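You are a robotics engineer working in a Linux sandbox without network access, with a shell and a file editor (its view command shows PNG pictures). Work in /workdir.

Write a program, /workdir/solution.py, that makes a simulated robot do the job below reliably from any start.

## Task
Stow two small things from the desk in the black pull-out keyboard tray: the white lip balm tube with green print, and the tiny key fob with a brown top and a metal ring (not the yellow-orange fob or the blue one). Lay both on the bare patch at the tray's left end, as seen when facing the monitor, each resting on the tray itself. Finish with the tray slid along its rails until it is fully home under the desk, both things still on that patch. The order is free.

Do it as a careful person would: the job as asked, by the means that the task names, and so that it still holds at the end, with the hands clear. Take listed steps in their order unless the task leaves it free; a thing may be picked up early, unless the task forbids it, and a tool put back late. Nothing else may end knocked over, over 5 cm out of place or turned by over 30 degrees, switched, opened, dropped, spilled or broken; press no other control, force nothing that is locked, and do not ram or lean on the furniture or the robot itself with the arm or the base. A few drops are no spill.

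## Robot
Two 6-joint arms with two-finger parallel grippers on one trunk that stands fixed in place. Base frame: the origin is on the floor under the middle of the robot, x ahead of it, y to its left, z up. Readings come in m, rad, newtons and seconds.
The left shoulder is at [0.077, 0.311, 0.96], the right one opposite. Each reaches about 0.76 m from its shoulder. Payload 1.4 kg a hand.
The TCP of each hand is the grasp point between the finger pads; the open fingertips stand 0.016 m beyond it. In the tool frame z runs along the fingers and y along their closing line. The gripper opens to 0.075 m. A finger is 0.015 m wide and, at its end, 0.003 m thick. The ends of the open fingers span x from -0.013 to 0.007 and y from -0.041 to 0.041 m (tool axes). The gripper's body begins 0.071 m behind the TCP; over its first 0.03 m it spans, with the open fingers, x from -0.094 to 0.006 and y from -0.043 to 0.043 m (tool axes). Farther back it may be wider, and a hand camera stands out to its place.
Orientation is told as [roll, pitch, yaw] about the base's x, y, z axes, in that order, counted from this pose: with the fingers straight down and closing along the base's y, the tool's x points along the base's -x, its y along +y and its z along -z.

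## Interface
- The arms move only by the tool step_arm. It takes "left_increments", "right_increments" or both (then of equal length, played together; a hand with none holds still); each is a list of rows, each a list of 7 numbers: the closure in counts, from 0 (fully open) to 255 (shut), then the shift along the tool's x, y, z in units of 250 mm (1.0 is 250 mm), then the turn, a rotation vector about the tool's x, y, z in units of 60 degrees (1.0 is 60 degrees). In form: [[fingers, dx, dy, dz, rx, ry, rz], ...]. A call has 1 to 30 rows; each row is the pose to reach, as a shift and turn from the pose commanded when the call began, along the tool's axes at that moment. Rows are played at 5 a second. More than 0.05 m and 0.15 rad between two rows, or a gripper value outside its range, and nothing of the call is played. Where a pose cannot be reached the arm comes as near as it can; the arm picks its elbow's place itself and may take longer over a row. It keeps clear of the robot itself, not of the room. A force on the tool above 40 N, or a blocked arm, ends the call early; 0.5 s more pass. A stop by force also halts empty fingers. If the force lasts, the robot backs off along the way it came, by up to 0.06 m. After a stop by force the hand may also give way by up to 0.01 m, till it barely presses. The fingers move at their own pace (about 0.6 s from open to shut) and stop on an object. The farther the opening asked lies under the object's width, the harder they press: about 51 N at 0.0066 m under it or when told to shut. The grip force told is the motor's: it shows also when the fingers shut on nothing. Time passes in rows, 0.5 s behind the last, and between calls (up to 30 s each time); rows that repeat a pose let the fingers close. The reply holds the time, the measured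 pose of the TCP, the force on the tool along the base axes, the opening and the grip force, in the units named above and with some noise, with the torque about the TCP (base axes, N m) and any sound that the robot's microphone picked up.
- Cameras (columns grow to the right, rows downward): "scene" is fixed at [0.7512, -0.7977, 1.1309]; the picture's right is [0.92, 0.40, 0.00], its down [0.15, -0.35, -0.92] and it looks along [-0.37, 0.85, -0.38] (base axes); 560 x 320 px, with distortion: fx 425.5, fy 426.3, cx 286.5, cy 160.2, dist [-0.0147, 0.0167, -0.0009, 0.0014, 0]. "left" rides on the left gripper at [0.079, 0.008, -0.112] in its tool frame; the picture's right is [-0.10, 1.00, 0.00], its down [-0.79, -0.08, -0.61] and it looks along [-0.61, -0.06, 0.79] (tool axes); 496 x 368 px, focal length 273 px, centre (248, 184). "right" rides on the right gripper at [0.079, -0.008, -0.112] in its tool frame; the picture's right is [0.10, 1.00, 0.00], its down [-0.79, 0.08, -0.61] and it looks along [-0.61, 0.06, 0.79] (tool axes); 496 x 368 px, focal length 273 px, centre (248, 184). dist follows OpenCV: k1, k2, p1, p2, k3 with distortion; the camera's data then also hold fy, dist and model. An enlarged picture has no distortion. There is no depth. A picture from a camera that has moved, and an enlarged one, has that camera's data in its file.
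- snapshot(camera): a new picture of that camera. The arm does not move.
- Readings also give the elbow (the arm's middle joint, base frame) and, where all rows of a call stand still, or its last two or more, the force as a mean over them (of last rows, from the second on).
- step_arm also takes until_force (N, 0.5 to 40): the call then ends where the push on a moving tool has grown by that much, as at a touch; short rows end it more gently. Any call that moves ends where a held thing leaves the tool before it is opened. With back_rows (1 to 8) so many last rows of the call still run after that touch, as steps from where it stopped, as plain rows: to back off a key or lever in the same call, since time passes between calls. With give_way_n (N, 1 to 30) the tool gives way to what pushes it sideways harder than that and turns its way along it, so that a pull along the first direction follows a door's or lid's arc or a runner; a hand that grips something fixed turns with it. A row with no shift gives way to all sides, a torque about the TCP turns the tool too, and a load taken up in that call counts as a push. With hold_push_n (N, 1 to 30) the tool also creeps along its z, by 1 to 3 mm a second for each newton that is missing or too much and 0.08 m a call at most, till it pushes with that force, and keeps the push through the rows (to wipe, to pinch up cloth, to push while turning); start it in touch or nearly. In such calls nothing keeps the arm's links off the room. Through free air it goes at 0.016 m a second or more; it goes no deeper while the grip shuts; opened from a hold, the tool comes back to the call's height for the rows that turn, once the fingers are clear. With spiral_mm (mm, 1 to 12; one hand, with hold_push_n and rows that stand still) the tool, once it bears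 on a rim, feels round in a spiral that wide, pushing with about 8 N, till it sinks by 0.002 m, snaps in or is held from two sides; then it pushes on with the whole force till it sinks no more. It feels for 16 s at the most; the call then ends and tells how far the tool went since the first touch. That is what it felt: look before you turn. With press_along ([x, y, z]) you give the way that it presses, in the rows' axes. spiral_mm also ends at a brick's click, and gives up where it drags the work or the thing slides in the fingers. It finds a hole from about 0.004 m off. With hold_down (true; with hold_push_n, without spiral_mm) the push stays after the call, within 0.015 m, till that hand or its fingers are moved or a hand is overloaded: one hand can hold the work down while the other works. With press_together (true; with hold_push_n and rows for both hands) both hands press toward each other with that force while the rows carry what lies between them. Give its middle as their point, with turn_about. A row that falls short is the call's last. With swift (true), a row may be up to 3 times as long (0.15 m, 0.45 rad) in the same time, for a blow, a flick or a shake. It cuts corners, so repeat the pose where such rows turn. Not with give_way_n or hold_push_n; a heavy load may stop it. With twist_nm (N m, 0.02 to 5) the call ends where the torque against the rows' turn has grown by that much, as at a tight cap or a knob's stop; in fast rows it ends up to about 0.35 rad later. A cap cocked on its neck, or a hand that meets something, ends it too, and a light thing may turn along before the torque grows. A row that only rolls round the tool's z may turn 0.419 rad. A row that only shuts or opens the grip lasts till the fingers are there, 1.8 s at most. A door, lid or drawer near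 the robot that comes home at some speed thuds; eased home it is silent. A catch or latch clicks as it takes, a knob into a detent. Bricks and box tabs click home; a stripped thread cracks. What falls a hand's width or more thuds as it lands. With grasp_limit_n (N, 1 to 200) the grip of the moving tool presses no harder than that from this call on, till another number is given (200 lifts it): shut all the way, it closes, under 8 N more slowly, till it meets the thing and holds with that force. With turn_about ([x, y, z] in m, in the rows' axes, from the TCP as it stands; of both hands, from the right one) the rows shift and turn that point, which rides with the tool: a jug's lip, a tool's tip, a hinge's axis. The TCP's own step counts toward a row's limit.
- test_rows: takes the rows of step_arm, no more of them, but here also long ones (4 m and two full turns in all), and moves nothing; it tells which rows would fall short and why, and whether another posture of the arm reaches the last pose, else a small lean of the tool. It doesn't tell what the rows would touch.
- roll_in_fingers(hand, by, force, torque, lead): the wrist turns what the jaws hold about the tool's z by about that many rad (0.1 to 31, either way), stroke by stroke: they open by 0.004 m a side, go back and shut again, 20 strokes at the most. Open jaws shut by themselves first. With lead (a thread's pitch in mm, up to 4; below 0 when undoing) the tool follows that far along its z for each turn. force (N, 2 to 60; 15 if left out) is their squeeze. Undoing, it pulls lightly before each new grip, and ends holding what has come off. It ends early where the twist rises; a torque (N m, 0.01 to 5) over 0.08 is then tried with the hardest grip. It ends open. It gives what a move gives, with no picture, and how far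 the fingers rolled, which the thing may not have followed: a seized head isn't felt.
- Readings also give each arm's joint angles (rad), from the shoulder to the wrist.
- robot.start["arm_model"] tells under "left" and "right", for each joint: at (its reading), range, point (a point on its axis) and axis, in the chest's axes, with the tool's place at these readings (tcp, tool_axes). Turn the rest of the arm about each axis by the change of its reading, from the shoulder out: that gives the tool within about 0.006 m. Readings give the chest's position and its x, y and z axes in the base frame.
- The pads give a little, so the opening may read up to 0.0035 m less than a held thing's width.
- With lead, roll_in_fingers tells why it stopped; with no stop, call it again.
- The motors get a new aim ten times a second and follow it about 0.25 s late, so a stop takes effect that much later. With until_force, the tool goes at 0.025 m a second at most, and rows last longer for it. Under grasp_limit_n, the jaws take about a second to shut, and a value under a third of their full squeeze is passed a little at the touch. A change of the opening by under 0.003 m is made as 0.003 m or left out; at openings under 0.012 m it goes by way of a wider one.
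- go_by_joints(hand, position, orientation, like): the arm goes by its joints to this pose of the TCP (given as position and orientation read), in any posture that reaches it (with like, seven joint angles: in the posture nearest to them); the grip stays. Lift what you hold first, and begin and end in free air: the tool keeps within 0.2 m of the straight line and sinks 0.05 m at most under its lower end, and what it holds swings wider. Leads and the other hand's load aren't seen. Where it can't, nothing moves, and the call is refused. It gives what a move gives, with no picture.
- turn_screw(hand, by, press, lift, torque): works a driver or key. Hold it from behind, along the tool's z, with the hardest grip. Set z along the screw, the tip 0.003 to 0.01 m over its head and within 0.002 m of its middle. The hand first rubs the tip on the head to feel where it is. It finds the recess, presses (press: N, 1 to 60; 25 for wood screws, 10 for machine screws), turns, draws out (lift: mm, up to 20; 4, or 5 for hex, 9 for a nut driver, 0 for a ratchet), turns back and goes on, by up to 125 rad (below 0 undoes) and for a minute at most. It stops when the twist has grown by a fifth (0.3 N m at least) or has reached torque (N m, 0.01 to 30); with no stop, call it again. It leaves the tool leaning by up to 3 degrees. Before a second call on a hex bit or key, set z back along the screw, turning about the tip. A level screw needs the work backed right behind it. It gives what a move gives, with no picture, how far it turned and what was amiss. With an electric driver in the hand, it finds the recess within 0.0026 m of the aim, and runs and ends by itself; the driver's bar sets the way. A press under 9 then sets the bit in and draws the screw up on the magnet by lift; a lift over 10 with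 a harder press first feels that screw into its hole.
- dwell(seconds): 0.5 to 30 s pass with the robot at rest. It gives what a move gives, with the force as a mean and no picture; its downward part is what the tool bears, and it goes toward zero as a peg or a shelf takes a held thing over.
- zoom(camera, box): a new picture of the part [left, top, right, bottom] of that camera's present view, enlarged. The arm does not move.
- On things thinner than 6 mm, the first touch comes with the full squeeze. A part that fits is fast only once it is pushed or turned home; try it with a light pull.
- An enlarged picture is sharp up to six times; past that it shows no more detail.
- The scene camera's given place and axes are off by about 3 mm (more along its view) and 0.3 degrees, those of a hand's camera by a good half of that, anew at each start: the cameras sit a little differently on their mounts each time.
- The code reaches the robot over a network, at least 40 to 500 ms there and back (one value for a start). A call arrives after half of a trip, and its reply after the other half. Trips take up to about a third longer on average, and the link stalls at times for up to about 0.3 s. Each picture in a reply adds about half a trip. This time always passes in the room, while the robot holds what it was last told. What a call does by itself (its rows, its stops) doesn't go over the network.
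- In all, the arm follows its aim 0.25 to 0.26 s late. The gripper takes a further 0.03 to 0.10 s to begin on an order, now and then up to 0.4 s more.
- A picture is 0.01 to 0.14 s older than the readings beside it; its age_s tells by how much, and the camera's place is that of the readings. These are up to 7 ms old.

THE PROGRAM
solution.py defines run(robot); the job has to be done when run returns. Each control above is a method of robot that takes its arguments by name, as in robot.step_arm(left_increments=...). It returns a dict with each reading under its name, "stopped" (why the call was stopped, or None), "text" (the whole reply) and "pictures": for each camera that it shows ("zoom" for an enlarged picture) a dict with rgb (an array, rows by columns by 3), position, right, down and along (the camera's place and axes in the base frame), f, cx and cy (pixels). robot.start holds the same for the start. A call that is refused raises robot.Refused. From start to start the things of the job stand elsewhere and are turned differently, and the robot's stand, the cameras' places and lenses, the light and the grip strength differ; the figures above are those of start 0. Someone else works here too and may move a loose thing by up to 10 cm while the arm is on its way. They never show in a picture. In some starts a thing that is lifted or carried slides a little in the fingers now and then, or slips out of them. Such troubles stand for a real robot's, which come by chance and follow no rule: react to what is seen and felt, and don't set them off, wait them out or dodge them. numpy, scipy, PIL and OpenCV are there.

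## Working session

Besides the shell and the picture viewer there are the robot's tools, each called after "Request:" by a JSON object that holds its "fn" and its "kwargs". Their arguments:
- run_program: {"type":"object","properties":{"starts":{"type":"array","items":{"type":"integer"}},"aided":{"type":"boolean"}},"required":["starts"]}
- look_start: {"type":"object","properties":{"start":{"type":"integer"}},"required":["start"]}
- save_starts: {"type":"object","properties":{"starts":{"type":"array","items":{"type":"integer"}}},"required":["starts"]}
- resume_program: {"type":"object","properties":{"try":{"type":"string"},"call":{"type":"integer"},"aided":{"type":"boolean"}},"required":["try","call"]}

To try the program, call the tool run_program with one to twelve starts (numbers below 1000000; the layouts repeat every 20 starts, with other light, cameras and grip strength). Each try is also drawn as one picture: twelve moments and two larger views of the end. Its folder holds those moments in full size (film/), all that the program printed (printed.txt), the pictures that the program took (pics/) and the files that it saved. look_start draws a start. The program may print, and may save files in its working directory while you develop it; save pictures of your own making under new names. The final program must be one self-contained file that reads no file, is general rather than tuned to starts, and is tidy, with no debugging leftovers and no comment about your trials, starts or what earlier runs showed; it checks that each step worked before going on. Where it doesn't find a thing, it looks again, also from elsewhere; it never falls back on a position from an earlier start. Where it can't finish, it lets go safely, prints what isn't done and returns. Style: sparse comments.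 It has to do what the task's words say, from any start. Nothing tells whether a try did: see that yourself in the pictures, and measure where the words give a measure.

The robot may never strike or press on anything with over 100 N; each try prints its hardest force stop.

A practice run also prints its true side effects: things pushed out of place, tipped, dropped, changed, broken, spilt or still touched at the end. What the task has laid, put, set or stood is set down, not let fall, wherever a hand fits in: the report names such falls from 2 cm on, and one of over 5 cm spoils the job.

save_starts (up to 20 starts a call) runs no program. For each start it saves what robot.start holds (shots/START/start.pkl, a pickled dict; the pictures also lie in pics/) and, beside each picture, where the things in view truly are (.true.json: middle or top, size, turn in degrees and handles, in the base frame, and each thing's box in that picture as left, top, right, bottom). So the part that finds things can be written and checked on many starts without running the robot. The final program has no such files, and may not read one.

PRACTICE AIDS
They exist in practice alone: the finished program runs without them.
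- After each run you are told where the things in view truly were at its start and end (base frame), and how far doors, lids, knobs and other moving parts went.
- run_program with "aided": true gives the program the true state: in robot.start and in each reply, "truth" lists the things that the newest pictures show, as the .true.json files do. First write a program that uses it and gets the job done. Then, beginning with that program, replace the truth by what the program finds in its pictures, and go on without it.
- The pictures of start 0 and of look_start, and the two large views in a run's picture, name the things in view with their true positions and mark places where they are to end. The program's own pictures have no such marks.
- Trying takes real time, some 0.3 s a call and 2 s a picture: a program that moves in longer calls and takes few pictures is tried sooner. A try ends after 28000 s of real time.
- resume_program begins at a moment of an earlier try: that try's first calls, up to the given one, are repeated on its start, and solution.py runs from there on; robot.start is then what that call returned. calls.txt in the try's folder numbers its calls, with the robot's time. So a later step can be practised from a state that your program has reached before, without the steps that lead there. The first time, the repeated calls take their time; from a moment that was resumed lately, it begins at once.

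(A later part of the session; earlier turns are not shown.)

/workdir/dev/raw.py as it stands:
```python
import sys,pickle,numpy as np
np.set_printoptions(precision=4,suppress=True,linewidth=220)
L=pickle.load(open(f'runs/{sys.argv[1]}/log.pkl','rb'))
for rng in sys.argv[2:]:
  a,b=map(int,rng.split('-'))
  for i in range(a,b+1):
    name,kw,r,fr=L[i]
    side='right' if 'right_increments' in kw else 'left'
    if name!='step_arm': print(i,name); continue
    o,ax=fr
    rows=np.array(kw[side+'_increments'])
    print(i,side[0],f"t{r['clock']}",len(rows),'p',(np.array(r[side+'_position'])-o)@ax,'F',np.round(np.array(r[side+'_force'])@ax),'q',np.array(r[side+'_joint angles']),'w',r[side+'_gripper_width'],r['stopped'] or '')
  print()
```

```bash
cd /workdir; for r in 1 12 5 17; do echo "== $r"; grep -E "tumbled|!! [0-9]|set_opening\(0.0\)|hover\(key|straddle\(key|check\(key" runs/018_start$r/trace.txt | sed -E 's/\|balm.*//; s/ d\[[^]]*\] F\[[^]]*\]//; s/straddle\(key fob, S\([^)]*\)\)/straddle/; s/hover\(key fob, S\([^)]*\)\)/hover/; s/ lv0.7070//; s/set_opening\(0.0\) -> True/shut/' | cut -c1-150 | sed -n 2,24p; done
```

```text
== 1
   !! 28 ['stopped in row 5 (left hand): the held thing left the tool; the commanded pose is now the measured one']
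[37 t48.0] hover -> S(-0.3098 0.2296 -119 sc0.92 L0)
[62 t67.9] straddle -> S(-0.3111 0.2283 -119 lv0.7086 sc0.89 L0) |fob [-0.3087  0.2323  0.72  ] yaw -116 tilt 3 
[63 t70.9] shut @[-0.312   0.2268  0.7173](61,24,0) w0.0143 |fob [-0.3079  0.2316  0.72  ] yaw -118 tilt 3 
[83 t99.2] check(key fob) -> None |fob [ 0.0223 -0.0356  0.581 ] yaw 170 tilt 3
[104 t125.0] shut @[-0.1687  0.1362  0.716 ](91,12,-1) w0.0154 |fob [ 0.0223 -0.0356  0.581 ] yaw 170 tilt 3 
   !! tumbled  |fob [ 0.0223 -0.0356  0.581 ] yaw 170 tilt 3 
[131 t154.8] shut @[-0.1651  0.156   0.7162](82,12,-0) w0.0154 |fob [ 0.0143 -0.0223  0.573 ] yaw 170 tilt 3 
   !! 134 ['heard: thud']
   !! tumbled  |fob [ 0.0143 -0.0223  0.573 ] yaw 170 tilt 3 
[159 t191.6] shut @[-0.2141  0.1653  0.715 ](18,12,0) w0.0154 |fob [ 0.0143 -0.0223  0.573 ] yaw 170 tilt 3 
   !! 162 ['heard: thud']
   !! tumbled  |fob [ 0.0143 -0.0223  0.573 ] yaw 170 tilt 3 
[187 t224.9] shut @[-0.2221  0.1695  0.7151](24,12,0) w0.0154 |fob [ 0.0143 -0.0223  0.573 ] yaw 170 tilt 3 
   !! tumbled  |fob [ 0.0143 -0.0223  0.573 ] yaw 170 tilt 3 
[214 t261.8] shut @[-0.2061  0.1925  0.7153](14,12,0) w0.0154 |fob [ 0.0143 -0.0223  0.573 ] yaw 170 tilt 3 
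[237 t302.2] shut @[ 0.0997 -0.4239  0.9701](46,0,0) w0.0 |fob [ 0.0223 -0.0356  0.581 ] yaw 170 tilt 3 
== 12
[64 t88.4] hover -> S(-0.3075 0.2869 -179 sc0.83 L0)
[79 t99.9] straddle -> S(-0.3092 0.2865 -179 lv0.7066 sc0.91 L0) |fob [-0.3056  0.2884  0.72  ] yaw -178 tilt 3
[80 t102.5] shut @[-0.3101  0.285   0.7132](1,-9,0) w0.0143 |fob [-0.307   0.2855  0.72  ] yaw 178 tilt 3
   !! tumbled  |fob [-0.2105  0.2069  0.713 ] yaw -8 tilt 130 
[94 t127.9] hover -> S(-0.2135 0.2075 6 sc0.92 L2) cpu1.3
[121 t150.2] straddle -> S(-0.2147 0.2073 -2 lv0.7075 sc0.79 L1) |fob [-0.2245  0.1968  0.714 ] yaw -8 tilt 130 
[122 t153.1] shut @[-0.2171  0.207   0.7153](6,20,0) w0.0146 |fob [-0.2223  0.1961  0.714 ] yaw 4 tilt 148 
   !! tumbled  |fob [-0.2227  0.1671  0.726 ] yaw 27 tilt 90 
[135 t181.0] hover -> S(-0.2166 0.1728 175 sc0.92 L6) cpu2.4
[161 t202.5] straddle -> S(-0.2211 0.1792 155 lv0.7072 sc0.62 L6) |fob [-0.2179  0.1778  0.714 ] yaw -43 tilt 90 
   !! 162 ['heard: click']
[162 t205.3] shut @[-0.2256  0.1782  0.7152](-4,19,0) w0.0153 |fob [-0.2221  0.1763  0.715 ] yaw -143 tilt 90 btn 0.0035 
   !! tumbled  |fob [-0.2522  0.1526  0.717 ] yaw 128 tilt 90 
[176 t235.9] hover -> S(-0.2444 0.1433 -28 sc0.88 L6) cpu2.4
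[190 t247.0] straddle -> S(-0.2462 0.1453 -48 lv0.7074 sc0.72 L6) |fob [-0.2508  0.1554  0.717 ] yaw 117 tilt 90 
[191 t249.4] shut @[-0.2479  0.1429  0.7156](-28,20,1) w0.0214 |fob [-0.2536  0.1525  0.717 ] yaw 119 tilt 90 
   !! tumbled  |fob [-0.1967  0.1837  0.712 ] yaw -165 tilt 151 
[204 t280.4] hover -> S(-0.1927 0.1829 -160 sc0.93 L3) cpu1.2
[231 t302.7] straddle -> S(-0.1966 0.1832 -165 lv0.7081 sc0.61 L3) |fob [-0.1967  0.1837  0.712 ] yaw -165 tilt 151 
[232 t305.3] shut @[-0.2     0.18    0.7161](20,19,-0) w0.017 |fob [-0.1953  0.1823  0.712 ] yaw -162 tilt 155 
[254 t333.4] check(key fob) -> None |fob [ 0.0132 -0.0236  0.574 ] yaw 174 tilt 130 
[256 t341.2] shut @[ 0.1499 -0.3249  0.9707](46,0,-0) w0.0 |fob [ 0.0132 -0.0236  0.574 ] yaw 174 tilt 130 
   !! 303 ['heard: thud']
== 5
[67 t88.0] hover -> S(-0.2208 0.1416 137 sc0.86 L0) cpu2.0
[91 t110.4] straddle -> S(-0.2293 0.1446 134 lv0.7143 sc0.76 L0) |fob [-0.2389  0.1487  0.72  ] yaw 144 tilt 3 
[92 t113.6] shut @[-0.2308  0.142   0.723 ](-44,24,0) w0.0146 |fob [-0.2396  0.1466  0.721 ] yaw 139 tilt 5 
   !! tumbled  |fob [-0.2613  0.2015  0.713 ] yaw 87 tilt 130 
[107 t153.6] hover -> S(-0.2508 0.1933 90 sc0.94 L1) cpu1.2
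[132 t177.3] straddle -> S(-0.2550 0.1854 93 lv0.7134 sc0.88 L1) |fob [-0.2613  0.2015  0.713 ] yaw 87 tilt 130 
[133 t181.1] shut @[-0.2601  0.1833  0.7207](90,20,-1) w0.0146 |fob [-0.2698  0.1986  0.712 ] yaw 92 tilt 152 
   !! tumbled  |fob [-0.2475  0.1599  0.713 ] yaw 31 tilt 130 
[145 t209.1] hover -> S(-0.2364 0.1549 40 sc0.94 L2) cpu1.4
[170 t233.0] straddle -> S(-0.2421 0.1486 31 lv0.7144 sc0.88 L1) |fob [-0.2475  0.1599  0.713 ] yaw 31 tilt 130 
[171 t236.7] shut @[-0.2477  0.1465  0.722 ](40,19,0) w0.0146 |fob [-0.2532  0.1613  0.712 ] yaw 42 tilt 148 
   !! 175 ['heard: thud, thud']
   !! tumbled  |fob [-0.0633  0.4444  0.007 ] yaw -137 tilt 130 
== 17
[70 t93.0] hover -> S(-0.3014 0.2371 41 sc0.88 L0)
[99 t117.2] straddle -> S(-0.2908 0.2412 39 lv0.7005 sc0.89 L0) |fob [-0.2922  0.238   0.72  ] yaw 50 tilt 3
[106 t125.2] shut @[-0.2905  0.2422  0.7116](41,25,-10) w0.0143 |fob [-0.2936  0.2394  0.72  ] yaw 46 tilt 5
   !! tumbled  |fob [-0.2541  0.1654  0.713 ] yaw 124 tilt 130 
[118 t152.2] hover -> S(-0.2561 0.1685 123 sc0.77 L1) cpu1.2
[146 t176.3] straddle -> S(-0.2501 0.1658 123 lv0.7040 sc0.78 L1) |fob [-0.2541  0.1654  0.713 ] yaw 124 tilt 130 
[147 t179.8] shut @[-0.2515  0.1636  0.7121](-57,20,1) w0.0146 |fob [-0.254   0.1626  0.712 ] yaw 128 tilt 147 
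   !! tumbled  |fob [-0.2057  0.1376  0.713 ] yaw 32 tilt 117 
[162 t212.6] hover -> None cpu1.6
[170 t230.0] hover -> None cpu1.6
[178 t247.0] hover -> None cpu1.6
[186 t263.9] hover -> None cpu1.7
[194 t281.1] hover -> None cpu1.6
[202 t298.4] hover -> None cpu1.6
[210 t315.4] hover -> None cpu1.5
```

```bash
cd /workdir; for r in 018_start1 017_start1; do grep -E "^\[(2[3-9]|30) |!! 28" runs/$r/trace.txt | sed -E 's/\|fob[^|]*//' | cut -c1-200 | grep -vE "pick\(|plan_place"; python dev/raw.py $r 26-28 | cut -c1-170; done; sed -n '/^\[15[0-9] /,/^\[170 /p' runs/018_start17/trace.txt | sed -E 's/\|balm.*//' | cut -c1-170 | head -24
```

```text
[25 t30.7] touch_down(0.695) -> 0.7083289139713784 @[-0.1633  0.1364  0.7157](91,12,0) d[-0. -1. -0.] F[-0.  0. -1.] w0.042 |balm [-0.1681  0.1373  0.715 ] yaw 91 tilt 90
[26 t30.7] straddle(lip balm, S(-0.1650 0.1359 91 lv0.7070 sc0.99 L0)) -> S(-0.1658 0.1358 91 lv0.7083 sc0.99 L0) |balm [-0.1681  0.1373  0.715 ] yaw 91 tilt 90
[27 t33.6] set_opening(0.0) -> True @[-0.163   0.1358  0.7157](91,12,0) d[-1.  0. -0.] F[ 0. -1. -0.] w0.0154 |balm [-0.1646  0.1381  0.715 ] yaw 91 tilt 90
   !! 28 ['stopped in row 5 (left hand): the held thing left the tool; the commanded pose is now the measured one']
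[28 t36.7] carry([-0.027  -0.0394  0.576 ](90,12,8)) -> False
[29 t38.6] set_opening(0.032) -> True @[-0.1672  0.1337  0.76  ](90,11,-1) d[ 0. -0.  0.] F[-1. -0.  0.] w0.0318 |balm [-0.1681  0.1373  0.715 ] yaw 91 tilt 90
[30 t40.2] let_go() -> None |balm [-0.1681  0.1373  0.715 ] yaw 91 tilt 90
26 zoom
27 l t33.6 2 p [-0.163   0.1327  0.7253] F [ 0. -1. -0.] q [0.323 0.888 0.    1.588 0.569 1.756 1.098] w 0.0154 
28 l t36.7 5 p [-0.167   0.1308  0.7696] F [-0. -0.  0.] q [0.323 0.791 0.    1.562 0.712 1.756 1.098] w 0.0 stopped in row 5 (left hand): the held thing left the tool; t

[23 t28.8] touch_down(0.695) -> 0.7088622325394626 @[-0.1652  0.1372  0.7162](91,12,-0) d[-2. -1. -0.] F[ 1. -0.  1.] w0.042 |balm [-0.1681  0.1373  0.715 ] yaw 91 tilt 90
[24 t28.8] straddle(lip balm, S(-0.1652 0.1362 91 lv0.7070 sc0.98 su1.00 L0)) -> S(-0.1660 0.1354 91 lv0.7089 sc0.98 su1.00 L0) |balm [-0.1681  0.1373  0.715 ] yaw 91 tilt 90
[25 t31.7] set_opening(0.0) -> True @[-0.1671  0.1352  0.7158](91,11,-0) d[0. 1. 0.] F[-2. -1.  1.] w0.0154 |balm [-0.1674  0.138   0.715 ] yaw 91 tilt 90
[27 t36.8] travel([-0.015  0.108  0.772](91,12,12), (-0.39, -0.02, 0.108, 0.3, 0.7669999999999999, 0.7969999999999999)) -> True @[-0.017   0.1108  0.776 ](91,12,12) d[ 2. -3. -4.] F[-7. -2.  1.] w0.01
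[30 t42.9] settle([-0.0271 -0.0381  0.61  ](90,12,8), 0.003) -> True @[-0.0264 -0.038   0.6102](90,12,8) d[-1.  1. -5.] F[-10.  -0.   5.] w0.015
[30 t42.9] carry([-0.0271 -0.0381  0.576 ](90,12,8)) -> True
26 l t34.0 5 p [-0.1701  0.1311  0.7683] F [ 2.  0. -3.] q [0.316 0.796 0.    1.56  0.723 1.751 1.093] w 0.0154 
27 l t36.8 8 p [-0.0191  0.1077  0.7853] F [-7. -2.  1.] q [0.463 1.091 0.    0.948 0.827 1.702 1.21 ] w 0.015 
28 l t39.4 10 p [-0.0311 -0.0407  0.7646] F [-3.  1. -1.] q [0.747 1.038 0.    1.119 0.845 1.765 1.485] w 0.015 

[150 t189.6] set_opening(0.032) -> True @[-0.2202  0.1672  0.7629](23,28,14) d[0. 3. 5.] F[ 0.  1. -2.] w0.0326 |fob [-0.2057  0.1376  0.713 ] yaw 32 tilt 117 
[151 t191.0] set_opening(0.032) -> True @[-0.2202  0.1672  0.763 ](23,28,14) d[0. 3. 5.] F[ 2.  2. -2.] w0.0326 |fob [-0.2057  0.1376  0.713 ] yaw 32 tilt 117 
   !! tumbled  |fob [-0.2057  0.1376  0.713 ] yaw 32 tilt 117 
[152 t192.6] let_go() -> None |fob [-0.2057  0.1376  0.713 ] yaw 32 tilt 117 
[153 t196.7] travel([-0.3   0.1   0.85](70,15,-0)) -> True @[-0.3008  0.0987  0.8461](70,14,-0) d[1. 1. 4.] F[-3.  0. -3.] w0.0326
[154 t196.7] spot(key fob, view) -> None |fob [-0.2057  0.1376  0.713 ] yaw 32 tilt 117 
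[155 t199.2] travel([-0.2   0.04  0.85](70,15,-0)) -> True @[-0.1998  0.0393  0.8522](70,15,0) d[-0.  1. -2.] F[-6. -0. -0.] w0.0326
[156 t199.2] spot(key fob, view) -> S(-0.2122 0.1553 160 lv0.7070 sc0.86 L4) |fob [-0.2057  0.1376  0.713 ] yaw 32 tilt 117 
[156 t199.2] search(key fob) -> S(-0.2122 0.1553 160 lv0.7070 sc0.86 L4)
[157 t200.9] set_opening(0.042) -> True @[-0.1993  0.0393  0.852 ](70,15,0) d[-1.  1. -2.] F[-5.  1.  0.] w0.0425 |fob [-0.2057  0.1376  0.713 ] yaw 32 tilt 117 
[157 t200.9] search(key fob) -> S(-0.2122 0.1553 160 lv0.7070 sc0.86 L4)
[158 t207.1] travel([-0.2282  0.1613  0.802 ](-20,20,0)) -> True @[-0.227   0.16    0.8052](-21,20,-0) d[-1.  1. -3.] F[-2. -2.  1.] w0.0425
[159 t207.1] spot(key fob, view) -> S(-0.2190 0.1540 46 lv0.7070 sc0.77 L1) |fob [-0.2057  0.1376  0.713 ] yaw 32 tilt 117 
[160 t212.6] travel([-0.2218  0.1511  0.7583](46,20,-0)) -> True @[-0.2213  0.1505  0.7617](45,20,-0) d[-0.  1. -3.] F[-4. -1.  2.] w0.0425
[161 t212.6] spot(key fob, view) -> None |fob [-0.2057  0.1376  0.713 ] yaw 32 tilt 117 
[162 t212.6] spot(key fob, view) -> None |fob [-0.2057  0.1376  0.713 ] yaw 32 tilt 117 
[162 t212.6] hover(key fob, S(-0.2122 0.1553 160 lv0.7070 sc0.86 L4)) -> None cpu1.6
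[162 t212.6] pick(key fob) -> None cpu1.7
[163 t215.6] let_go() -> None |fob [-0.2057  0.1376  0.713 ] yaw 32 tilt 117 
[164 t217.9] travel([-0.2   0.04  0.85](70,15,-0)) -> True @[-0.2     0.0406  0.8512](70,15,0) d[-0. -1. -1.] F[-5. -0. -0.] w0.0425
[165 t217.9] spot(key fob, view) -> S(-0.2123 0.1553 162 lv0.7070 sc0.86 L4) |fob [-0.2057  0.1376  0.713 ] yaw 32 tilt 117 
[165 t217.9] search(key fob) -> S(-0.2123 0.1553 162 lv0.7070 sc0.86 L4)
[165 t217.9] search(key fob) -> S(-0.2123 0.1553 162 lv0.7070 sc0.86 L4)
[166 t224.6] travel([-0.2286  0.1605  0.802 ](-18,20,-0)) -> True @[-0.2261  0.1591  0.8047](-18,20,-0) d[-2.  1. -3.] F[-4. -3. -0.] w0.0425
```

```bash
cd /workdir; ls; ls dev; ls runs | tail -20; wc -l dev/p*.py solution.py; cat dev/wrap.py; cat dev/build.sh
```

```text
__pycache__
dev
pics
runs
shots
solution.py
start0
v
bak1
base.py
build.sh
carryerr.py
cmpfob.py
e1.py
e2.py
e3.py
e4.py
evalfind.py
evallies.py
geo.py
lib.py
lies.py
mont.py
monte.py
p0_head.py
p1_furniture.py
p2_things.py
p3_arm.py
p4_job.py
placeerr.py
plans.py
pushstat.py
raw.py
showbalm.py
showfob.py
showlies.py
sub.py
touch.py
wrap.py
013_start76
014_start0
014_start1
014_start2
014_start3
014_start4
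014_start9
015_start0
015_start10
015_start14
015_start5
016_start5
017_start1
017_start12
017_start4
017_start5
018_start1
018_start12
018_start17
018_start5
   103 dev/p0_head.py
    68 dev/p1_furniture.py
   221 dev/p2_things.py
   312 dev/p3_arm.py
   417 dev/p4_job.py
    16 dev/placeerr.py
    33 dev/plans.py
    18 dev/pushstat.py
  1266 solution.py
  2454 total


# ---- development logging
import pickle, time, traceback
np.set_printoptions(precision=4, suppress=True, linewidth=200)
_LOG = []
_VIEWS = []
_S = {}
def _truth(name):
    t = _S.get("truth") or []
    if isinstance(t, dict): t = t.get("things", [])
    f = _S["job"].left.frame
    out = None
    for x in t:
        if x["name"] == name and "centre" in x:
            out = [f.point(x["centre"]), x.get("yaw"), x.get("tilt"), x.get("now")]
    return out
def _t():
    fb, f, b, c = (_truth(n) for n in ("brown key fob's button", "brown key fob", "lip balm", "lip balm cap"))
    s = ""
    if f: s += f" |fob {fb[0] if fb else f[0]} yaw {(f[1]-45+180)%360-180:.0f} tilt {f[2]}" + (f" btn {fb[3]}" if fb and abs(fb[3])>0.0005 else "")
    if b and c: s += f" |balm {b[0]*0.74+c[0]*0.26} yaw {np.degrees(np.arctan2(*(b[0]-c[0])[1::-1])):.0f} tilt {b[2]}"
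    return s
def _ang(rot):
    h, p, r = Rotation.from_matrix(rot @ FINGERS_DOWN).as_euler("ZYX", degrees=True)
    return f"({h:.0f},{-p:.0f},{-r:.0f})"
def _fmt(v):
    if isinstance(v, Sighting): return f"S({v.x:.4f} {v.y:.4f} {np.degrees(wrap(v.angle)):.0f} lv{v.level:.4f} sc{v.score:.2f} L{Fob.LIES.index(v.lie)})"
    if isinstance(v, tuple) and len(v) == 2 and getattr(v[1], "shape", 0) == (3, 3): return f"{v[0]}{_ang(v[1])}"
    if isinstance(v, Thing): return v.name
    if isinstance(v, View): return "view"
    if isinstance(v, np.ndarray) and v.ndim > 1: return "arr"
    return str(v)[:80]
_DROPS = False
_REPICK = False
_TUMBLE = 4
def _drop_now(s, name, kw):
    job = _S["job"]
    if not _DROPS: return None
    if "plan" not in _S:
        rng = np.random.default_rng(int(abs(s.start["left_position"][0]) * 1e4))
        _S["plan"] = [(int(rng.integers(2, 6)), rng.uniform(0.3, 1.0)) for _ in range(2)]; _S["k"] = 0; _S["done"] = set()
    if not job.holding: _S["k"] = 0; return None
    _S["k"] += 1
    which = len(job.laid)
    if which < 2 and which not in _S["done"] and _S["k"] + 1 == _S["plan"][which][0] and "left_increments" in kw:
        _S["done"].add(which); return _S["plan"][which][1]
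class _Proxy:
    def __init__(s, robot):
        s.r, s.start, s.Refused, s.n = robot, robot.start, robot.Refused, 0
        _S["truth"] = robot.start.get("truth"); _LOG.append(("start", {}, robot.start, None))
    def __getattr__(s, name):
        def call(**kw):
            drop = _drop_now(s, name, kw)
            if drop:
                rows = [list(x) for x in kw["left_increments"]]
                rows = rows[:max(1, int(len(rows) * drop))]
                rows = rows[:28] + [[165] + rows[:28][-1][1:]] * 2
                s.r.step_arm(left_increments=rows)
                r = dict(s.r.step_arm(left_increments=[[255, 0, 0, 0, 0, 0, 0]] * 2)); r["stopped"] = "dev drop"
                print("   !! dev drop at", _S["job"].left.frame.point(r["left_position"]))
            else:
                r = getattr(s.r, name)(**kw)
            s.n += 1; _S["n"] = s.n
            if r.get("truth"): _S["truth"] = r["truth"]
            _S["clock"] = r.get("clock", _S.get("clock"))
            f = _S["job"].left.frame
            _LOG.append((name, kw, r, (f.origin, f.axes)))
            extra = [l for l in r["text"].split("\n") if l.startswith(("heard", "stopped")) or "short" in l or "reach" in l]
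            if extra: print("   !!", s.n, extra)
            return r
        return call
def _spy(cls, name, state=False, truth=False):
    f = getattr(cls, name)
    def g(self, *a, **k):
        t = time.process_time(); r = f(self, *a, **k); t = time.process_time() - t
        arm = self if isinstance(self, Arm) else None
        st = f" @{_fmt(arm.pose)} d{np.round((arm.aim[0]-arm.pose[0])*1000)} F{np.round(arm.force)} w{arm.width}" if state else ""
        print(f"[{_S.get('n',0)} t{_S.get('clock',0)}] {name}({', '.join(_fmt(x) for x in a[:2] if not isinstance(x, np.ndarray) or x.size<4)}) -> {_fmt(r)}{st}{_t() if truth else ''}" + (f" cpu{t:.1f}" if t > 1 else ""))
        return r
    setattr(cls, name, g)
for _n in ("travel", "settle", "touch_down", "set_opening"): _spy(Arm, _n, True, _n in ("touch_down", "set_opening"))
for _n in ("spot", "check", "straddle", "let_go", "undisturbed"): _spy(Job, _n, truth=True)
for _n in ("plan_place", "carry", "locate_tray", "hover", "feel_tray", "push", "search", "pick", "withdraw_right"): _spy(Job, _n)
_find_tray = find_tray
def find_tray(view):
    r = _find_tray(view)
    print("find_tray", r, match(view, greyness(view.rgb), CORNER_PATTERN, TRAY_TOP, (TRAY_LEFT, TRAY_FRONT), np.radians(np.arange(-8, 9)), 0.06, 0.001))
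    return r
_find = Thing.find
def _f(self, view, level, area, known=None):
    r = _find(self, view, level, area, known)
    if r and self.name == 'key fob': _VIEWS.append((view, level, area, r.xy, Fob.LIES.index(r.lie), area[1] - area[0] < 0.13, _S.get('truth'), _S['job'].left.frame.origin, _S['job'].left.frame.axes, _S['n']))
    if level == TRAY_TOP: print("   aside", self.name, _fmt(r))
    return r
Thing.find = _f
_init = Job.__init__
def _i(self, robot): _S["job"] = self; _init(self, robot)
Job.__init__ = _i
_move = Arm.move
def _m(self, *a, **k):
    r = _move(self, *a, **k)
    if self.side == "right" and self.pose[0][2] < 0.62:
        t = _truth("keyboard tray")
        print(f"  push [{_S['n']}] @{_fmt(self.pose)} d{np.round((self.aim[0]-self.pose[0])*1000)} F{np.round(self.force)} tray {t[3] if t else None}")
    return r
Arm.move = _m
_check = Job.check
def _c(self, thing):
    _check(self, thing)
    if _REPICK and thing.name == "lip balm" and not _S.get("re"):
        _S["re"] = True; self.laid.remove(thing)
Job.check = _c
_carry = Job.carry
def _ca(self, place):
    arm = self.left
    if _TUMBLE and len(self.laid) == 1 and _S.get("tumbles", 0) < _TUMBLE:
        _S["tumbles"] = _S.get("tumbles", 0) + 1
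        rng = _S.setdefault("rng", np.random.default_rng(int(abs(self.robot.start["left_position"][0]) * 1e4) + 1))
        arm.lift(0.05)
        pose = arm.near((-0.22, 0.17, 0.765), tool(rng.uniform(0, 90), rng.uniform(-12, 55), rng.uniform(-35, 35)))
        arm.travel(pose); arm.set_opening(PARTED, rows=2); arm.set_opening(PARTED, rows=4)
        self.failures[self.things[1]] = -1
        print("   !! tumbled", _t().split("|balm")[0])
        return False
    return _carry(self, place)
Job.carry = _ca
_run = run
def run(robot):
    try:
        import contextlib, io
        buf = io.StringIO()
        try:
            with contextlib.redirect_stdout(buf):
                _run(_Proxy(robot))
        finally:
            open("trace.txt", "w").write(buf.getvalue())
            print("\n".join([l.split(" |")[0][:110] for l in buf.getvalue().split("\n") if l.startswith(("   !!", "Done", "Not done")) or "-> False" in l or ("-> None" in l and not any(k in l for k in ("let_go", "locate_", "check(", "spot(", "withdraw")))][-8:])[-700:])
        for x in (robot.start.get("truth") or []):
            if "top" in x and x["name"] == "keyboard tray": print("true origin in final frame", _S["job"].left.frame.point(x["top"]))
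    except Exception:
        traceback.print_exc(); print(traceback.format_exc())
    finally:
        pickle.dump(_LOG, open("log.pkl", "wb"))
        pickle.dump([({k: (x.astype(np.uint8) if k == "rgb" else x) for k, x in v[0].__dict__.items()}, *v[1:]) for v in _VIEWS], open("views.pkl", "wb"))
#!/bin/bash
cd /workdir/dev
if [ "$1" = final ]; then cat p0_head.py p1_furniture.py p2_things.py p3_arm.py p4_job.py > ../solution.py
else cat p0_head.py p1_furniture.py p2_things.py p3_arm.py p4_job.py wrap.py > ../solution.py; fi
python -m py_compile ../solution.py && wc -l ../solution.py
cat p0_head.py p1_furniture.py p2_things.py p3_arm.py p4_job.py > /tmp/cursol.py
```

```bash
cd /workdir; cat dev/p0_head.py dev/p1_furniture.py
```

```text
"""Stow the lip balm and the brown key fob in the keyboard tray, then slide the tray home.

All planning is done in the desk's frame, which is found in the pictures: x to the right as seen
facing the monitor, y toward the monitor, z up from the floor, the origin under the middle of the
bare patch of the pulled-out tray.
"""
from dataclasses import dataclass, replace
from functools import partial

import cv2
import numpy as np
from scipy.optimize import minimize
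from scipy.spatial.transform import Rotation

# The furniture, in the desk's frame (m).
DESK_TOP, TRAY_TOP = 0.707, 0.568
HALFWAY = (DESK_TOP + TRAY_TOP) / 2
DESK_LEFT, DESK_FRONT = -0.43, 0.078
CLAMP_X, BOARD_LEFT = -0.081, 0.03
TRAY_LEFT, TRAY_FRONT, TRAY_TRAVEL = -0.058, -0.118, 0.24
KEYBOARD_LEFT = 0.06
PATCH = np.array([0.052, 0.09])

AHEAD, UP = np.array([0.0, 1.0, 0.0]), np.array([0.0, 0.0, 1.0])
FINGERS_DOWN = np.diag([-1.0, 1.0, -1.0])


class Trouble(Exception):
    pass


def turn(vector):
    return Rotation.from_rotvec(vector).as_matrix()


def spin(angle):
    return turn(np.multiply.outer(angle, UP))


def rotvec(matrix):
    return Rotation.from_matrix(matrix).as_rotvec()


def wrap(angle, period=2 * np.pi):
    return (angle + period / 2) % period - period / 2


def tool(heading, pitch=0.0, roll=0.0):
    """Tool axes, from degrees. The camera trails the heading; pitch swings the tips ahead, roll to the right."""
    angles = np.stack(np.broadcast_arrays(heading, np.negative(pitch), np.negative(roll)), -1)
    return Rotation.from_euler("ZYX", angles, degrees=True).as_matrix() @ FINGERS_DOWN


def combinations(*values):
    return [a.ravel() for a in np.meshgrid(*values, indexing="ij")]


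@dataclass(eq=False)
class Frame:
    origin: np.ndarray
    axes: np.ndarray

    def point(self, base_point):
        return (np.asarray(base_point) - self.origin) @ self.axes

    def shifted(self, x, y, angle=0.0):
        return Frame(self.origin + self.axes @ [x, y, 0.0], self.axes @ spin(angle))


BASE = UPRIGHT = Frame(np.zeros(3), np.eye(3))


class View:
    """A picture with its camera, in a given frame."""

    def __init__(self, picture, frame):
        self.rgb = picture["rgb"].astype(np.float32)
        self.position = frame.point(picture["position"])
        self.axes = frame.axes.T @ np.array([picture[k] for k in ("right", "down", "along")]).T
        self.focal = np.array([picture["f"], picture.get("fy", picture["f"])])
        self.centre = np.array([picture["cx"], picture["cy"]]) - 0.5
        self.dist = picture.get("dist")

    def pixels(self, points):
        local = (points - self.position) @ self.axes
        x, y = (local[..., i] / np.maximum(local[..., 2], 1e-3) for i in (0, 1))
        if self.dist is not None:
            k1, k2, p1, p2, k3 = self.dist
            r = np.minimum(x * x + y * y, 2.0)
            gain = 1 + r * (k1 + r * (k2 + r * k3))
            x, y = (x * gain + 2 * p1 * x * y + p2 * (r + 2 * x * x),
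                    y * gain + 2 * p2 * x * y + p1 * (r + 2 * y * y))
        return np.stack([x, y], -1) * self.focal + self.centre

    def on_level(self, pixel, z):
        ray = self.axes @ np.append((pixel - self.centre) / self.focal, 1.0)
        return self.position + ray * (z - self.position[2]) / min(ray[2], -1e-3)

    def sample(self, image, points, outside=0.0):
        at = np.clip(self.pixels(points), -1e4, 1e4).astype(np.float32)
        return cv2.remap(image, at[..., 0], at[..., 1], cv2.INTER_LINEAR, borderValue=(outside,) * 3)


# ---------------------------------------------------------------- finding the furniture

# Patterns: (x0, x1, y0, y1, weight) boxes that are high or low in a colour measure.
DESK_PATTERN = [
    (DESK_LEFT + 0.04, CLAMP_X - 0.025, DESK_FRONT, DESK_FRONT + 0.018, 1.0),
    (DESK_LEFT + 0.04, CLAMP_X - 0.025, DESK_FRONT - 0.018, DESK_FRONT, -1.0),
    (CLAMP_X + 0.025, 0.2, DESK_FRONT, DESK_FRONT + 0.012, 0.5),
    (CLAMP_X + 0.025, 0.2, DESK_FRONT - 0.012, DESK_FRONT, -0.5),
    (CLAMP_X - 0.02, CLAMP_X + 0.02, DESK_FRONT + 0.004, DESK_FRONT + 0.05, -1.0),
    (CLAMP_X - 0.042, CLAMP_X - 0.022, DESK_FRONT + 0.004, DESK_FRONT + 0.05, 0.5),
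    (CLAMP_X + 0.022, CLAMP_X + 0.042, DESK_FRONT + 0.004, DESK_FRONT + 0.05, 0.5),
]
CORNER_PATTERN = [
    (0.0, 0.012, 0.0, 0.08, 0.5), (-0.012, 0.0, 0.0, 0.08, -0.5),
    (0.0, 0.1, 0.0, 0.012, 0.5), (0.0, 0.1, -0.012, 0.0, -0.5),
]


def woodness(rgb):
    red, green, blue = np.moveaxis(rgb, -1, 0)
    warm = np.clip(((red - blue) / (red + 1) - 0.02) / 0.06, 0, 1)
    level = np.percentile(green[warm > 0.5], 85) if (warm > 0.5).any() else 255.0
    return (warm * np.clip((green / level - 0.35) / 0.45, 0, 1)).astype(np.float32)


def greyness(rgb):
    """High on the blue-black tray, low on the red-brown floor."""
    red, _, blue = np.moveaxis(cv2.GaussianBlur(rgb, (0, 0), 1.0), -1, 0)
    return np.clip(((blue - red) / (blue + red + 10) + 0.25) / 0.25, 0, 1).astype(np.float32)


def match(view, image, pattern, z, around, angles, reach, cell):
    """Best score, shift and turn of a pattern that lies at height z."""
    boxes = np.round(np.array(pattern)[:, :4] / cell).astype(int)
    n = int(round(reach / cell))
    x0, y0 = boxes[:, 0].min(), boxes[:, 2].min()
    kernel = np.zeros((boxes[:, 3].max() - y0, boxes[:, 1].max() - x0), np.float32)
    for (a, b, c, d), box in zip(boxes, pattern):
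        kernel[c - y0:d - y0, a - x0:b - x0] += box[4] / ((b - a) * (d - c))
    x, y = np.meshgrid(np.arange(kernel.shape[1] + 2 * n) + x0 - n, np.arange(kernel.shape[0] + 2 * n) + y0 - n)
    grid = np.stack([(x + 0.5) * cell, (y + 0.5) * cell, np.full(x.shape, z)], -1)
    best = (-np.inf, 0.0, 0.0, 0.0)
    for angle in angles:
        flat = view.sample(image, grid @ spin(angle).T + [*around, 0.0], 0.5)
        _, score, _, (i, j) = cv2.minMaxLoc(cv2.matchTemplate(flat, kernel, cv2.TM_CCORR))
        if score > best[0]:
            shift = spin(angle)[:2, :2] @ [(i - n) * cell, (j - n) * cell] + around
            best = (score, *shift, angle)
    return best


def find_desk(picture):
    """The desk's frame, from its front edge and the tray's clamp on it, or None."""
    view = View(picture, BASE)
    wood = woodness(view.rgb)
    _, x, y, angle = match(view, wood, DESK_PATTERN, DESK_TOP, (0.45, 0.0), np.radians(np.arange(-170, -9, 2)), 0.36, 0.004)
    fine = angle + np.radians(np.arange(-3, 3.1, 0.25))
    score, x, y, angle = match(view, wood, DESK_PATTERN, DESK_TOP, (x, y), fine, 0.02, 0.001)
    return BASE.shifted(x, y, angle) if score > 1.1 else None


def find_tray(view):
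    """How far the tray's front left corner lies from where it is expected, or None."""
    corner = (TRAY_LEFT + 0.003, TRAY_FRONT - 0.011)  # allowing for the edge's thickness and the hand's droop
    score, x, y, _ = match(view, greyness(view.rgb), CORNER_PATTERN, TRAY_TOP, corner, np.radians(np.arange(-10, 11)), 0.07, 0.001)
    return np.array([x, y]) - corner if score > 0.6 else None
```

```bash
cd /workdir; cat dev/p2_things.py
```

```text
# ---------------------------------------------------------------- finding the things

def ramp(value, zero, one):
    return np.clip((value - zero) / (one - zero), 0, 1).astype(np.float32)


def block(half, z0, z1):
    return np.array([(x, y, z) for x in (-half, half) for y in (-half, half) for z in (z0, z1)])


def circle(radius, count=16):
    angles = np.linspace(0, 2 * np.pi, count, endpoint=False)
    return radius * np.cos(angles), radius * np.sin(angles)


def resting(points, hold, down):
    """The surface's frame, in that of a thing with this side down: under the hold, its y the way to close the jaws."""
    up = -np.array(down) / np.linalg.norm(down)
    x = np.cross([0, 1, 0] if abs(up[1]) < 0.9 else [1, 0, 0], up)
    x /= np.linalg.norm(x)
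    return Frame(hold + ((points - hold) @ up).min() * up, np.column_stack([x, np.cross(up, x), up]))


@dataclass
class Sighting:
    x: float
    y: float
    angle: float
    level: float
    score: float = 0.0
    lie: Frame = UPRIGHT

    @property
    def xy(self):
        return np.array([self.x, self.y])

    @property
    def middle(self):
        return np.array([self.x, self.y, self.level + PINCH_HEIGHT])

    @property
    def in_tray(self):
        return self.level < HALFWAY

    def place(self, points):
        return self.lie.point(points) @ spin(self.angle).T + [self.x, self.y, self.level]


class Crop:
    """The picture round a point, at a fixed scale, for fitting outlines."""
    CELL, SIZE = 0.0006, 240

    def __init__(self, view, point):
        self.view = view
        self.scale = ((point - view.position) @ view.axes[:, 2]) / (view.focal[0] * self.CELL)
        self.offset = self.SIZE / 2 - self.scale * view.pixels(point)
        warp = np.column_stack([self.scale * np.eye(2), self.offset])
        smooth = cv2.GaussianBlur(view.rgb, (0, 0), max(0.5, 0.5 / self.scale))
        self.rgb = cv2.warpAffine(smooth, warp, (self.SIZE, self.SIZE))

    def pixels(self, points):
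        return self.view.pixels(points) * self.scale + self.offset

    def outline(self, parts, seen):
        mask = np.zeros((self.SIZE, self.SIZE), np.uint8)
        for part in parts:
            hull = cv2.convexHull(np.round(self.pixels(seen.place(part)) * 16).astype(np.int32))
            cv2.fillConvexPoly(mask, hull, 255, cv2.LINE_AA, 4)
        return mask.astype(np.float32) / 255

    def fit(self, measure, parts, guesses, support=lambda pose: 0.0):
        """The pose whose outline covers the measure best, scored by its contrast with the rim."""
        gain, area = measure - 0.5, self.outline(parts, guesses[0]).sum()
        unit = np.array([0.002, 0.002, 0.12])

        def pose(values):
            return Sighting(*values * unit, guesses[0].level, lie=guesses[0].lie)

        def cost(values):
            return -float((self.outline(parts, pose(values)) * gain).sum() + area / 2 * support(pose(values)))

        starts = sorted((np.array([g.x, g.y, g.angle]) / unit for g in guesses), key=cost)[:3]
        best = min((minimize(cost, s, method="Nelder-Mead",
                             options={"initial_simplex": s + np.eye(4, 3), "xatol": 0.05, "fatol": 0.5})
                    for s in starts), key=lambda result: result.fun)
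        seen = pose(best.x)
        inside = self.outline(parts, seen)
        seen.score = (inside * measure).sum() / (inside.sum() + 1) - self.around(measure, parts, seen, 17)
        return seen

    def around(self, measure, parts, seen, size):
        """The mean of a measure in a rim round the outline."""
        inside = self.outline(parts, seen)
        rim = cv2.dilate(inside, np.ones((size, size))) - cv2.dilate(inside, np.ones((5, 5)))
        return (rim * measure).sum() / (rim.sum() + 1)


class Thing:
    upset = False  # it may have been dropped or knocked over

    def find(self, view, level, area, known=None):
        """The best sighting on a surface at this height, within (x0, x1, y0, y1), or None."""
        wood = woodness(view.rgb) > 0.7
        on_desk = level > HALFWAY
        tint = np.median(view.rgb[wood, 2] / (view.rgb[wood, 0] + 1)) if on_desk and wood.any() else 0.8
        marks = self.mark(cv2.GaussianBlur(view.rgb, (0, 0), 0.7), tint) > 0.5
        _, _, stats, centres = cv2.connectedComponentsWithStats(marks.astype(np.uint8))
        seeds = []
        for count, centre in zip(stats[1:, cv2.CC_STAT_AREA], centres[1:]):
            point = view.on_level(centre, level + 0.008)
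            size = count * (((point - view.position) @ view.axes[:, 2]) / view.focal[0]) ** 2
            inside = area[0] < point[0] < area[1] and area[2] < point[1] < area[3]
            near = np.linalg.norm((point - view.position)[:2]) < (0.32 if on_desk else 0.45)
            if inside and near and self.MARK[0] < size < self.MARK[1]:
                seeds.append((size, point))
        seeds.sort(key=lambda seed: -seed[0])
        found = [self.examine(Crop(view, point), Sighting(*point[:2], 0.0, level), tint, known) for _, point in seeds[:8]]
        best = max(found, key=lambda seen: seen.score, default=None)
        return best if best and best.score > self.LEAST_SCORE else None


class Fob(Thing):
    """A brown cube with a button on top; its x points to the ring, from which a cord runs to -y."""
    name = "key fob"
    MARK, LEAST_SCORE = (0.8e-4, 8e-4), 0.55
    PARTS = [block(0.0067, 0.0005, 0.0105), block(0.0036, 0.0105, 0.0165)]
    RING = np.array([(0.012 + x, y, 0.0015) for x, y in zip(*circle(0.0046, 10))])
    CORD = np.array([(x, -y, 1.5) for x, y in [(16.5, 1.5), (20, 9), (19, 18), (18.7, 26.5), (21, 29), (24.5, 27),
                                               (25.5, 22), (23.5, 13), (20, 6)]]) / 1000
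    FOOT = np.vstack([block(0.0075, 0.0, 0.0105), PARTS[1][1::2], RING[::2], CORD])
    HOLD = 0.007 * UP
    LIES = [UPRIGHT, *map(partial(resting, FOOT, HOLD), [
        (0.71, 0.3, 0.64), (0.53, 0.03, 0.85), (0.02, -0.48, 0.88), (-0.4, -0.72, 0.57), (-0.63, -0.77, 0.0),
        (0.0, 1.0, 0.0), (-1.0, 0.0, 0.0), (0.0, 0.0, 1.0)])]
    PITCH, SLACK, SLEWS = 22, 0.0035, [-30, -15, 0, 15, 30]
    SPOTS = np.column_stack(combinations([0.018, 0.012, 0.0, -0.016], [-0.042, -0.052, -0.03, -0.015, 0.0, 0.02, 0.035]))

    @staticmethod
    def mark(rgb, tint):
        red, green, blue = np.moveaxis(rgb, -1, 0) + 1
        orange = ramp(blue / red / min(tint, 0.8), 0.68, 0.48)
        return orange * ramp(green / red, 0.86, 0.78) * ramp(green / red, 0.26, 0.34) * ramp(red, 12, 22)

    @staticmethod
    def awkwardness(axes):
        tilt = np.degrees(np.arccos(np.clip(axes[:, 2, 2], -1, 1)))
        return 0.2 * tilt + 0.0011 * tilt ** 3

    def examine(self, crop, seed, tint, known):
        orange = self.mark(crop.rgb, tint)
        seen = crop.fit(orange, self.PARTS, [replace(seed, angle=angle) for angle in np.radians(np.arange(0, 90, 15))])
        if seen.score > 0.4:
            seen = self.orient(crop, orange, seen, known)
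        red, green, blue = np.moveaxis(crop.rgb, -1, 0) + 1
        floor = (green < 0.72 * red) & (blue < 0.62 * red) & (red > 12)
        return replace(seen, score=seen.score - crop.around(floor, self.PARTS, seen, 41))

    def orient(self, crop, orange, seen, known):
        """Ring and cord tell how the cube lies and which way it points. In doubt it lies as was known."""
        shade = np.log(crop.rgb[..., 0] + 20)
        thin = cv2.morphologyEx(shade, cv2.MORPH_TOPHAT if seen.in_tray else cv2.MORPH_BLACKHAT, np.ones((7, 7)))
        beside = 1 - cv2.dilate(orange, np.ones((5, 5)))
        thin = cv2.GaussianBlur(cv2.dilate(np.minimum(thin / 0.3, 1) * beside, np.ones((3, 3))), (0, 0), 1.5) - 0.2 * beside
        sight = crop.view.position - seen.middle
        steep = ramp(sight[2] / np.linalg.norm(sight), 0.3, 0.5)
        known = known if known and np.linalg.norm(known.middle - seen.middle) < 0.04 else None

        def support(pose):
            lines = [np.round(crop.pixels(pose.place(loop)) * 16).astype(np.int32) for loop in (self.RING, self.CORD)]
            wire = cv2.polylines(np.zeros(thin.shape, np.uint8), lines, True, 1, 2, shift=4)
            same = known is not None and known.lie is pose.lie and abs(wrap(known.angle - pose.angle)) < 0.6
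            return 0.0025 * steep * thin[wire > 0].sum() + 0.1 * same

        def fit(lie):
            xy = crop.view.on_level(crop.view.pixels(seen.place(self.HOLD)), seen.level + lie.point(self.HOLD)[2])[:2]
            guesses = [Sighting(*xy, angle, seen.level, lie=lie) for angle in np.radians(np.arange(0, 360, 10))]
            return crop.fit(orange, self.PARTS, guesses, support)

        best = max(map(fit, self.LIES if self.upset else [UPRIGHT]), key=lambda pose: pose.score + support(pose))
        return replace(best, score=max(best.score, seen.score))


class Balm(Thing):
    """A white tube; its x points to the end with the green band."""
    name = "lip balm"
    MARK, LEAST_SCORE = (1.2e-5, 4e-4), 0.62
    BAND = 0.023
    PARTS = [np.array([(x, y, 0.008 + z) for x in (-0.033, 0.033) for y, z in zip(*circle(0.008))])]
    FOOT = np.array([(x, y, 0.0) for x in np.linspace(-0.033, 0.033, 7) for y in (-0.008, 0.008)])
    PITCH, SLACK, SLEWS = 12, 0.007, [-15, 0, 15]
    SPOTS = np.column_stack(combinations([-0.026, -0.02, -0.008, 0.02], [-0.033, -0.04, -0.02]))

    @staticmethod
    def mark(rgb, tint):
        red, green, blue = np.moveaxis(rgb, -1, 0) + 8
        return ramp((green - red) / (green + red), 0.07, 0.15) * ramp(green / blue, 0.88, 0.96) * ramp(green, 45, 65)

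    @staticmethod
    def awkwardness(axes):
        """It should lie level, and along the rails so that it doesn't roll when the tray slides."""
        across, _, slope = np.degrees(np.arcsin(np.clip(np.abs(axes[:, :, 0]), 0, 1))).T
        return 1.5 * slope + 0.3 * across

    def examine(self, crop, seed, tint, _known):
        if box_distance(seed.middle, CLUTTER) < 0:  # the remote control is white and green, too
            return seed
        guesses = [Sighting(*seed.xy - self.BAND * spin(angle)[:2, 0], angle, seed.level)
                   for angle in np.radians(np.arange(0, 360, 8))]
        red, green, blue = np.moveaxis(crop.rgb, -1, 0) + 1
        if seed.in_tray:
            dark = np.median(red[red > 2])
            white = ramp(red, dark + 0.25 * (np.percentile(red, 98) - dark), dark + 0.55 * (np.percentile(red, 98) - dark))
        else:
            lit = ramp(green / np.percentile(green, 90), 0.25, 0.33)
            cool = (blue - red) / (blue + red)
            close = (np.hypot(*np.indices(cool.shape) - crop.SIZE / 2) < 38) & (lit > 0.5) & (self.mark(crop.rgb, tint) < 0.1)
            wood, tube = np.percentile(cool[close], [25, 85]) if close.any() else (0.0, 1.0)
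            white = lit * ramp((cool - wood) / max(tube - wood, 0.06), 0.4, 0.75)
        return crop.fit(np.maximum(white, self.mark(crop.rgb, tint)), self.PARTS, guesses)
```

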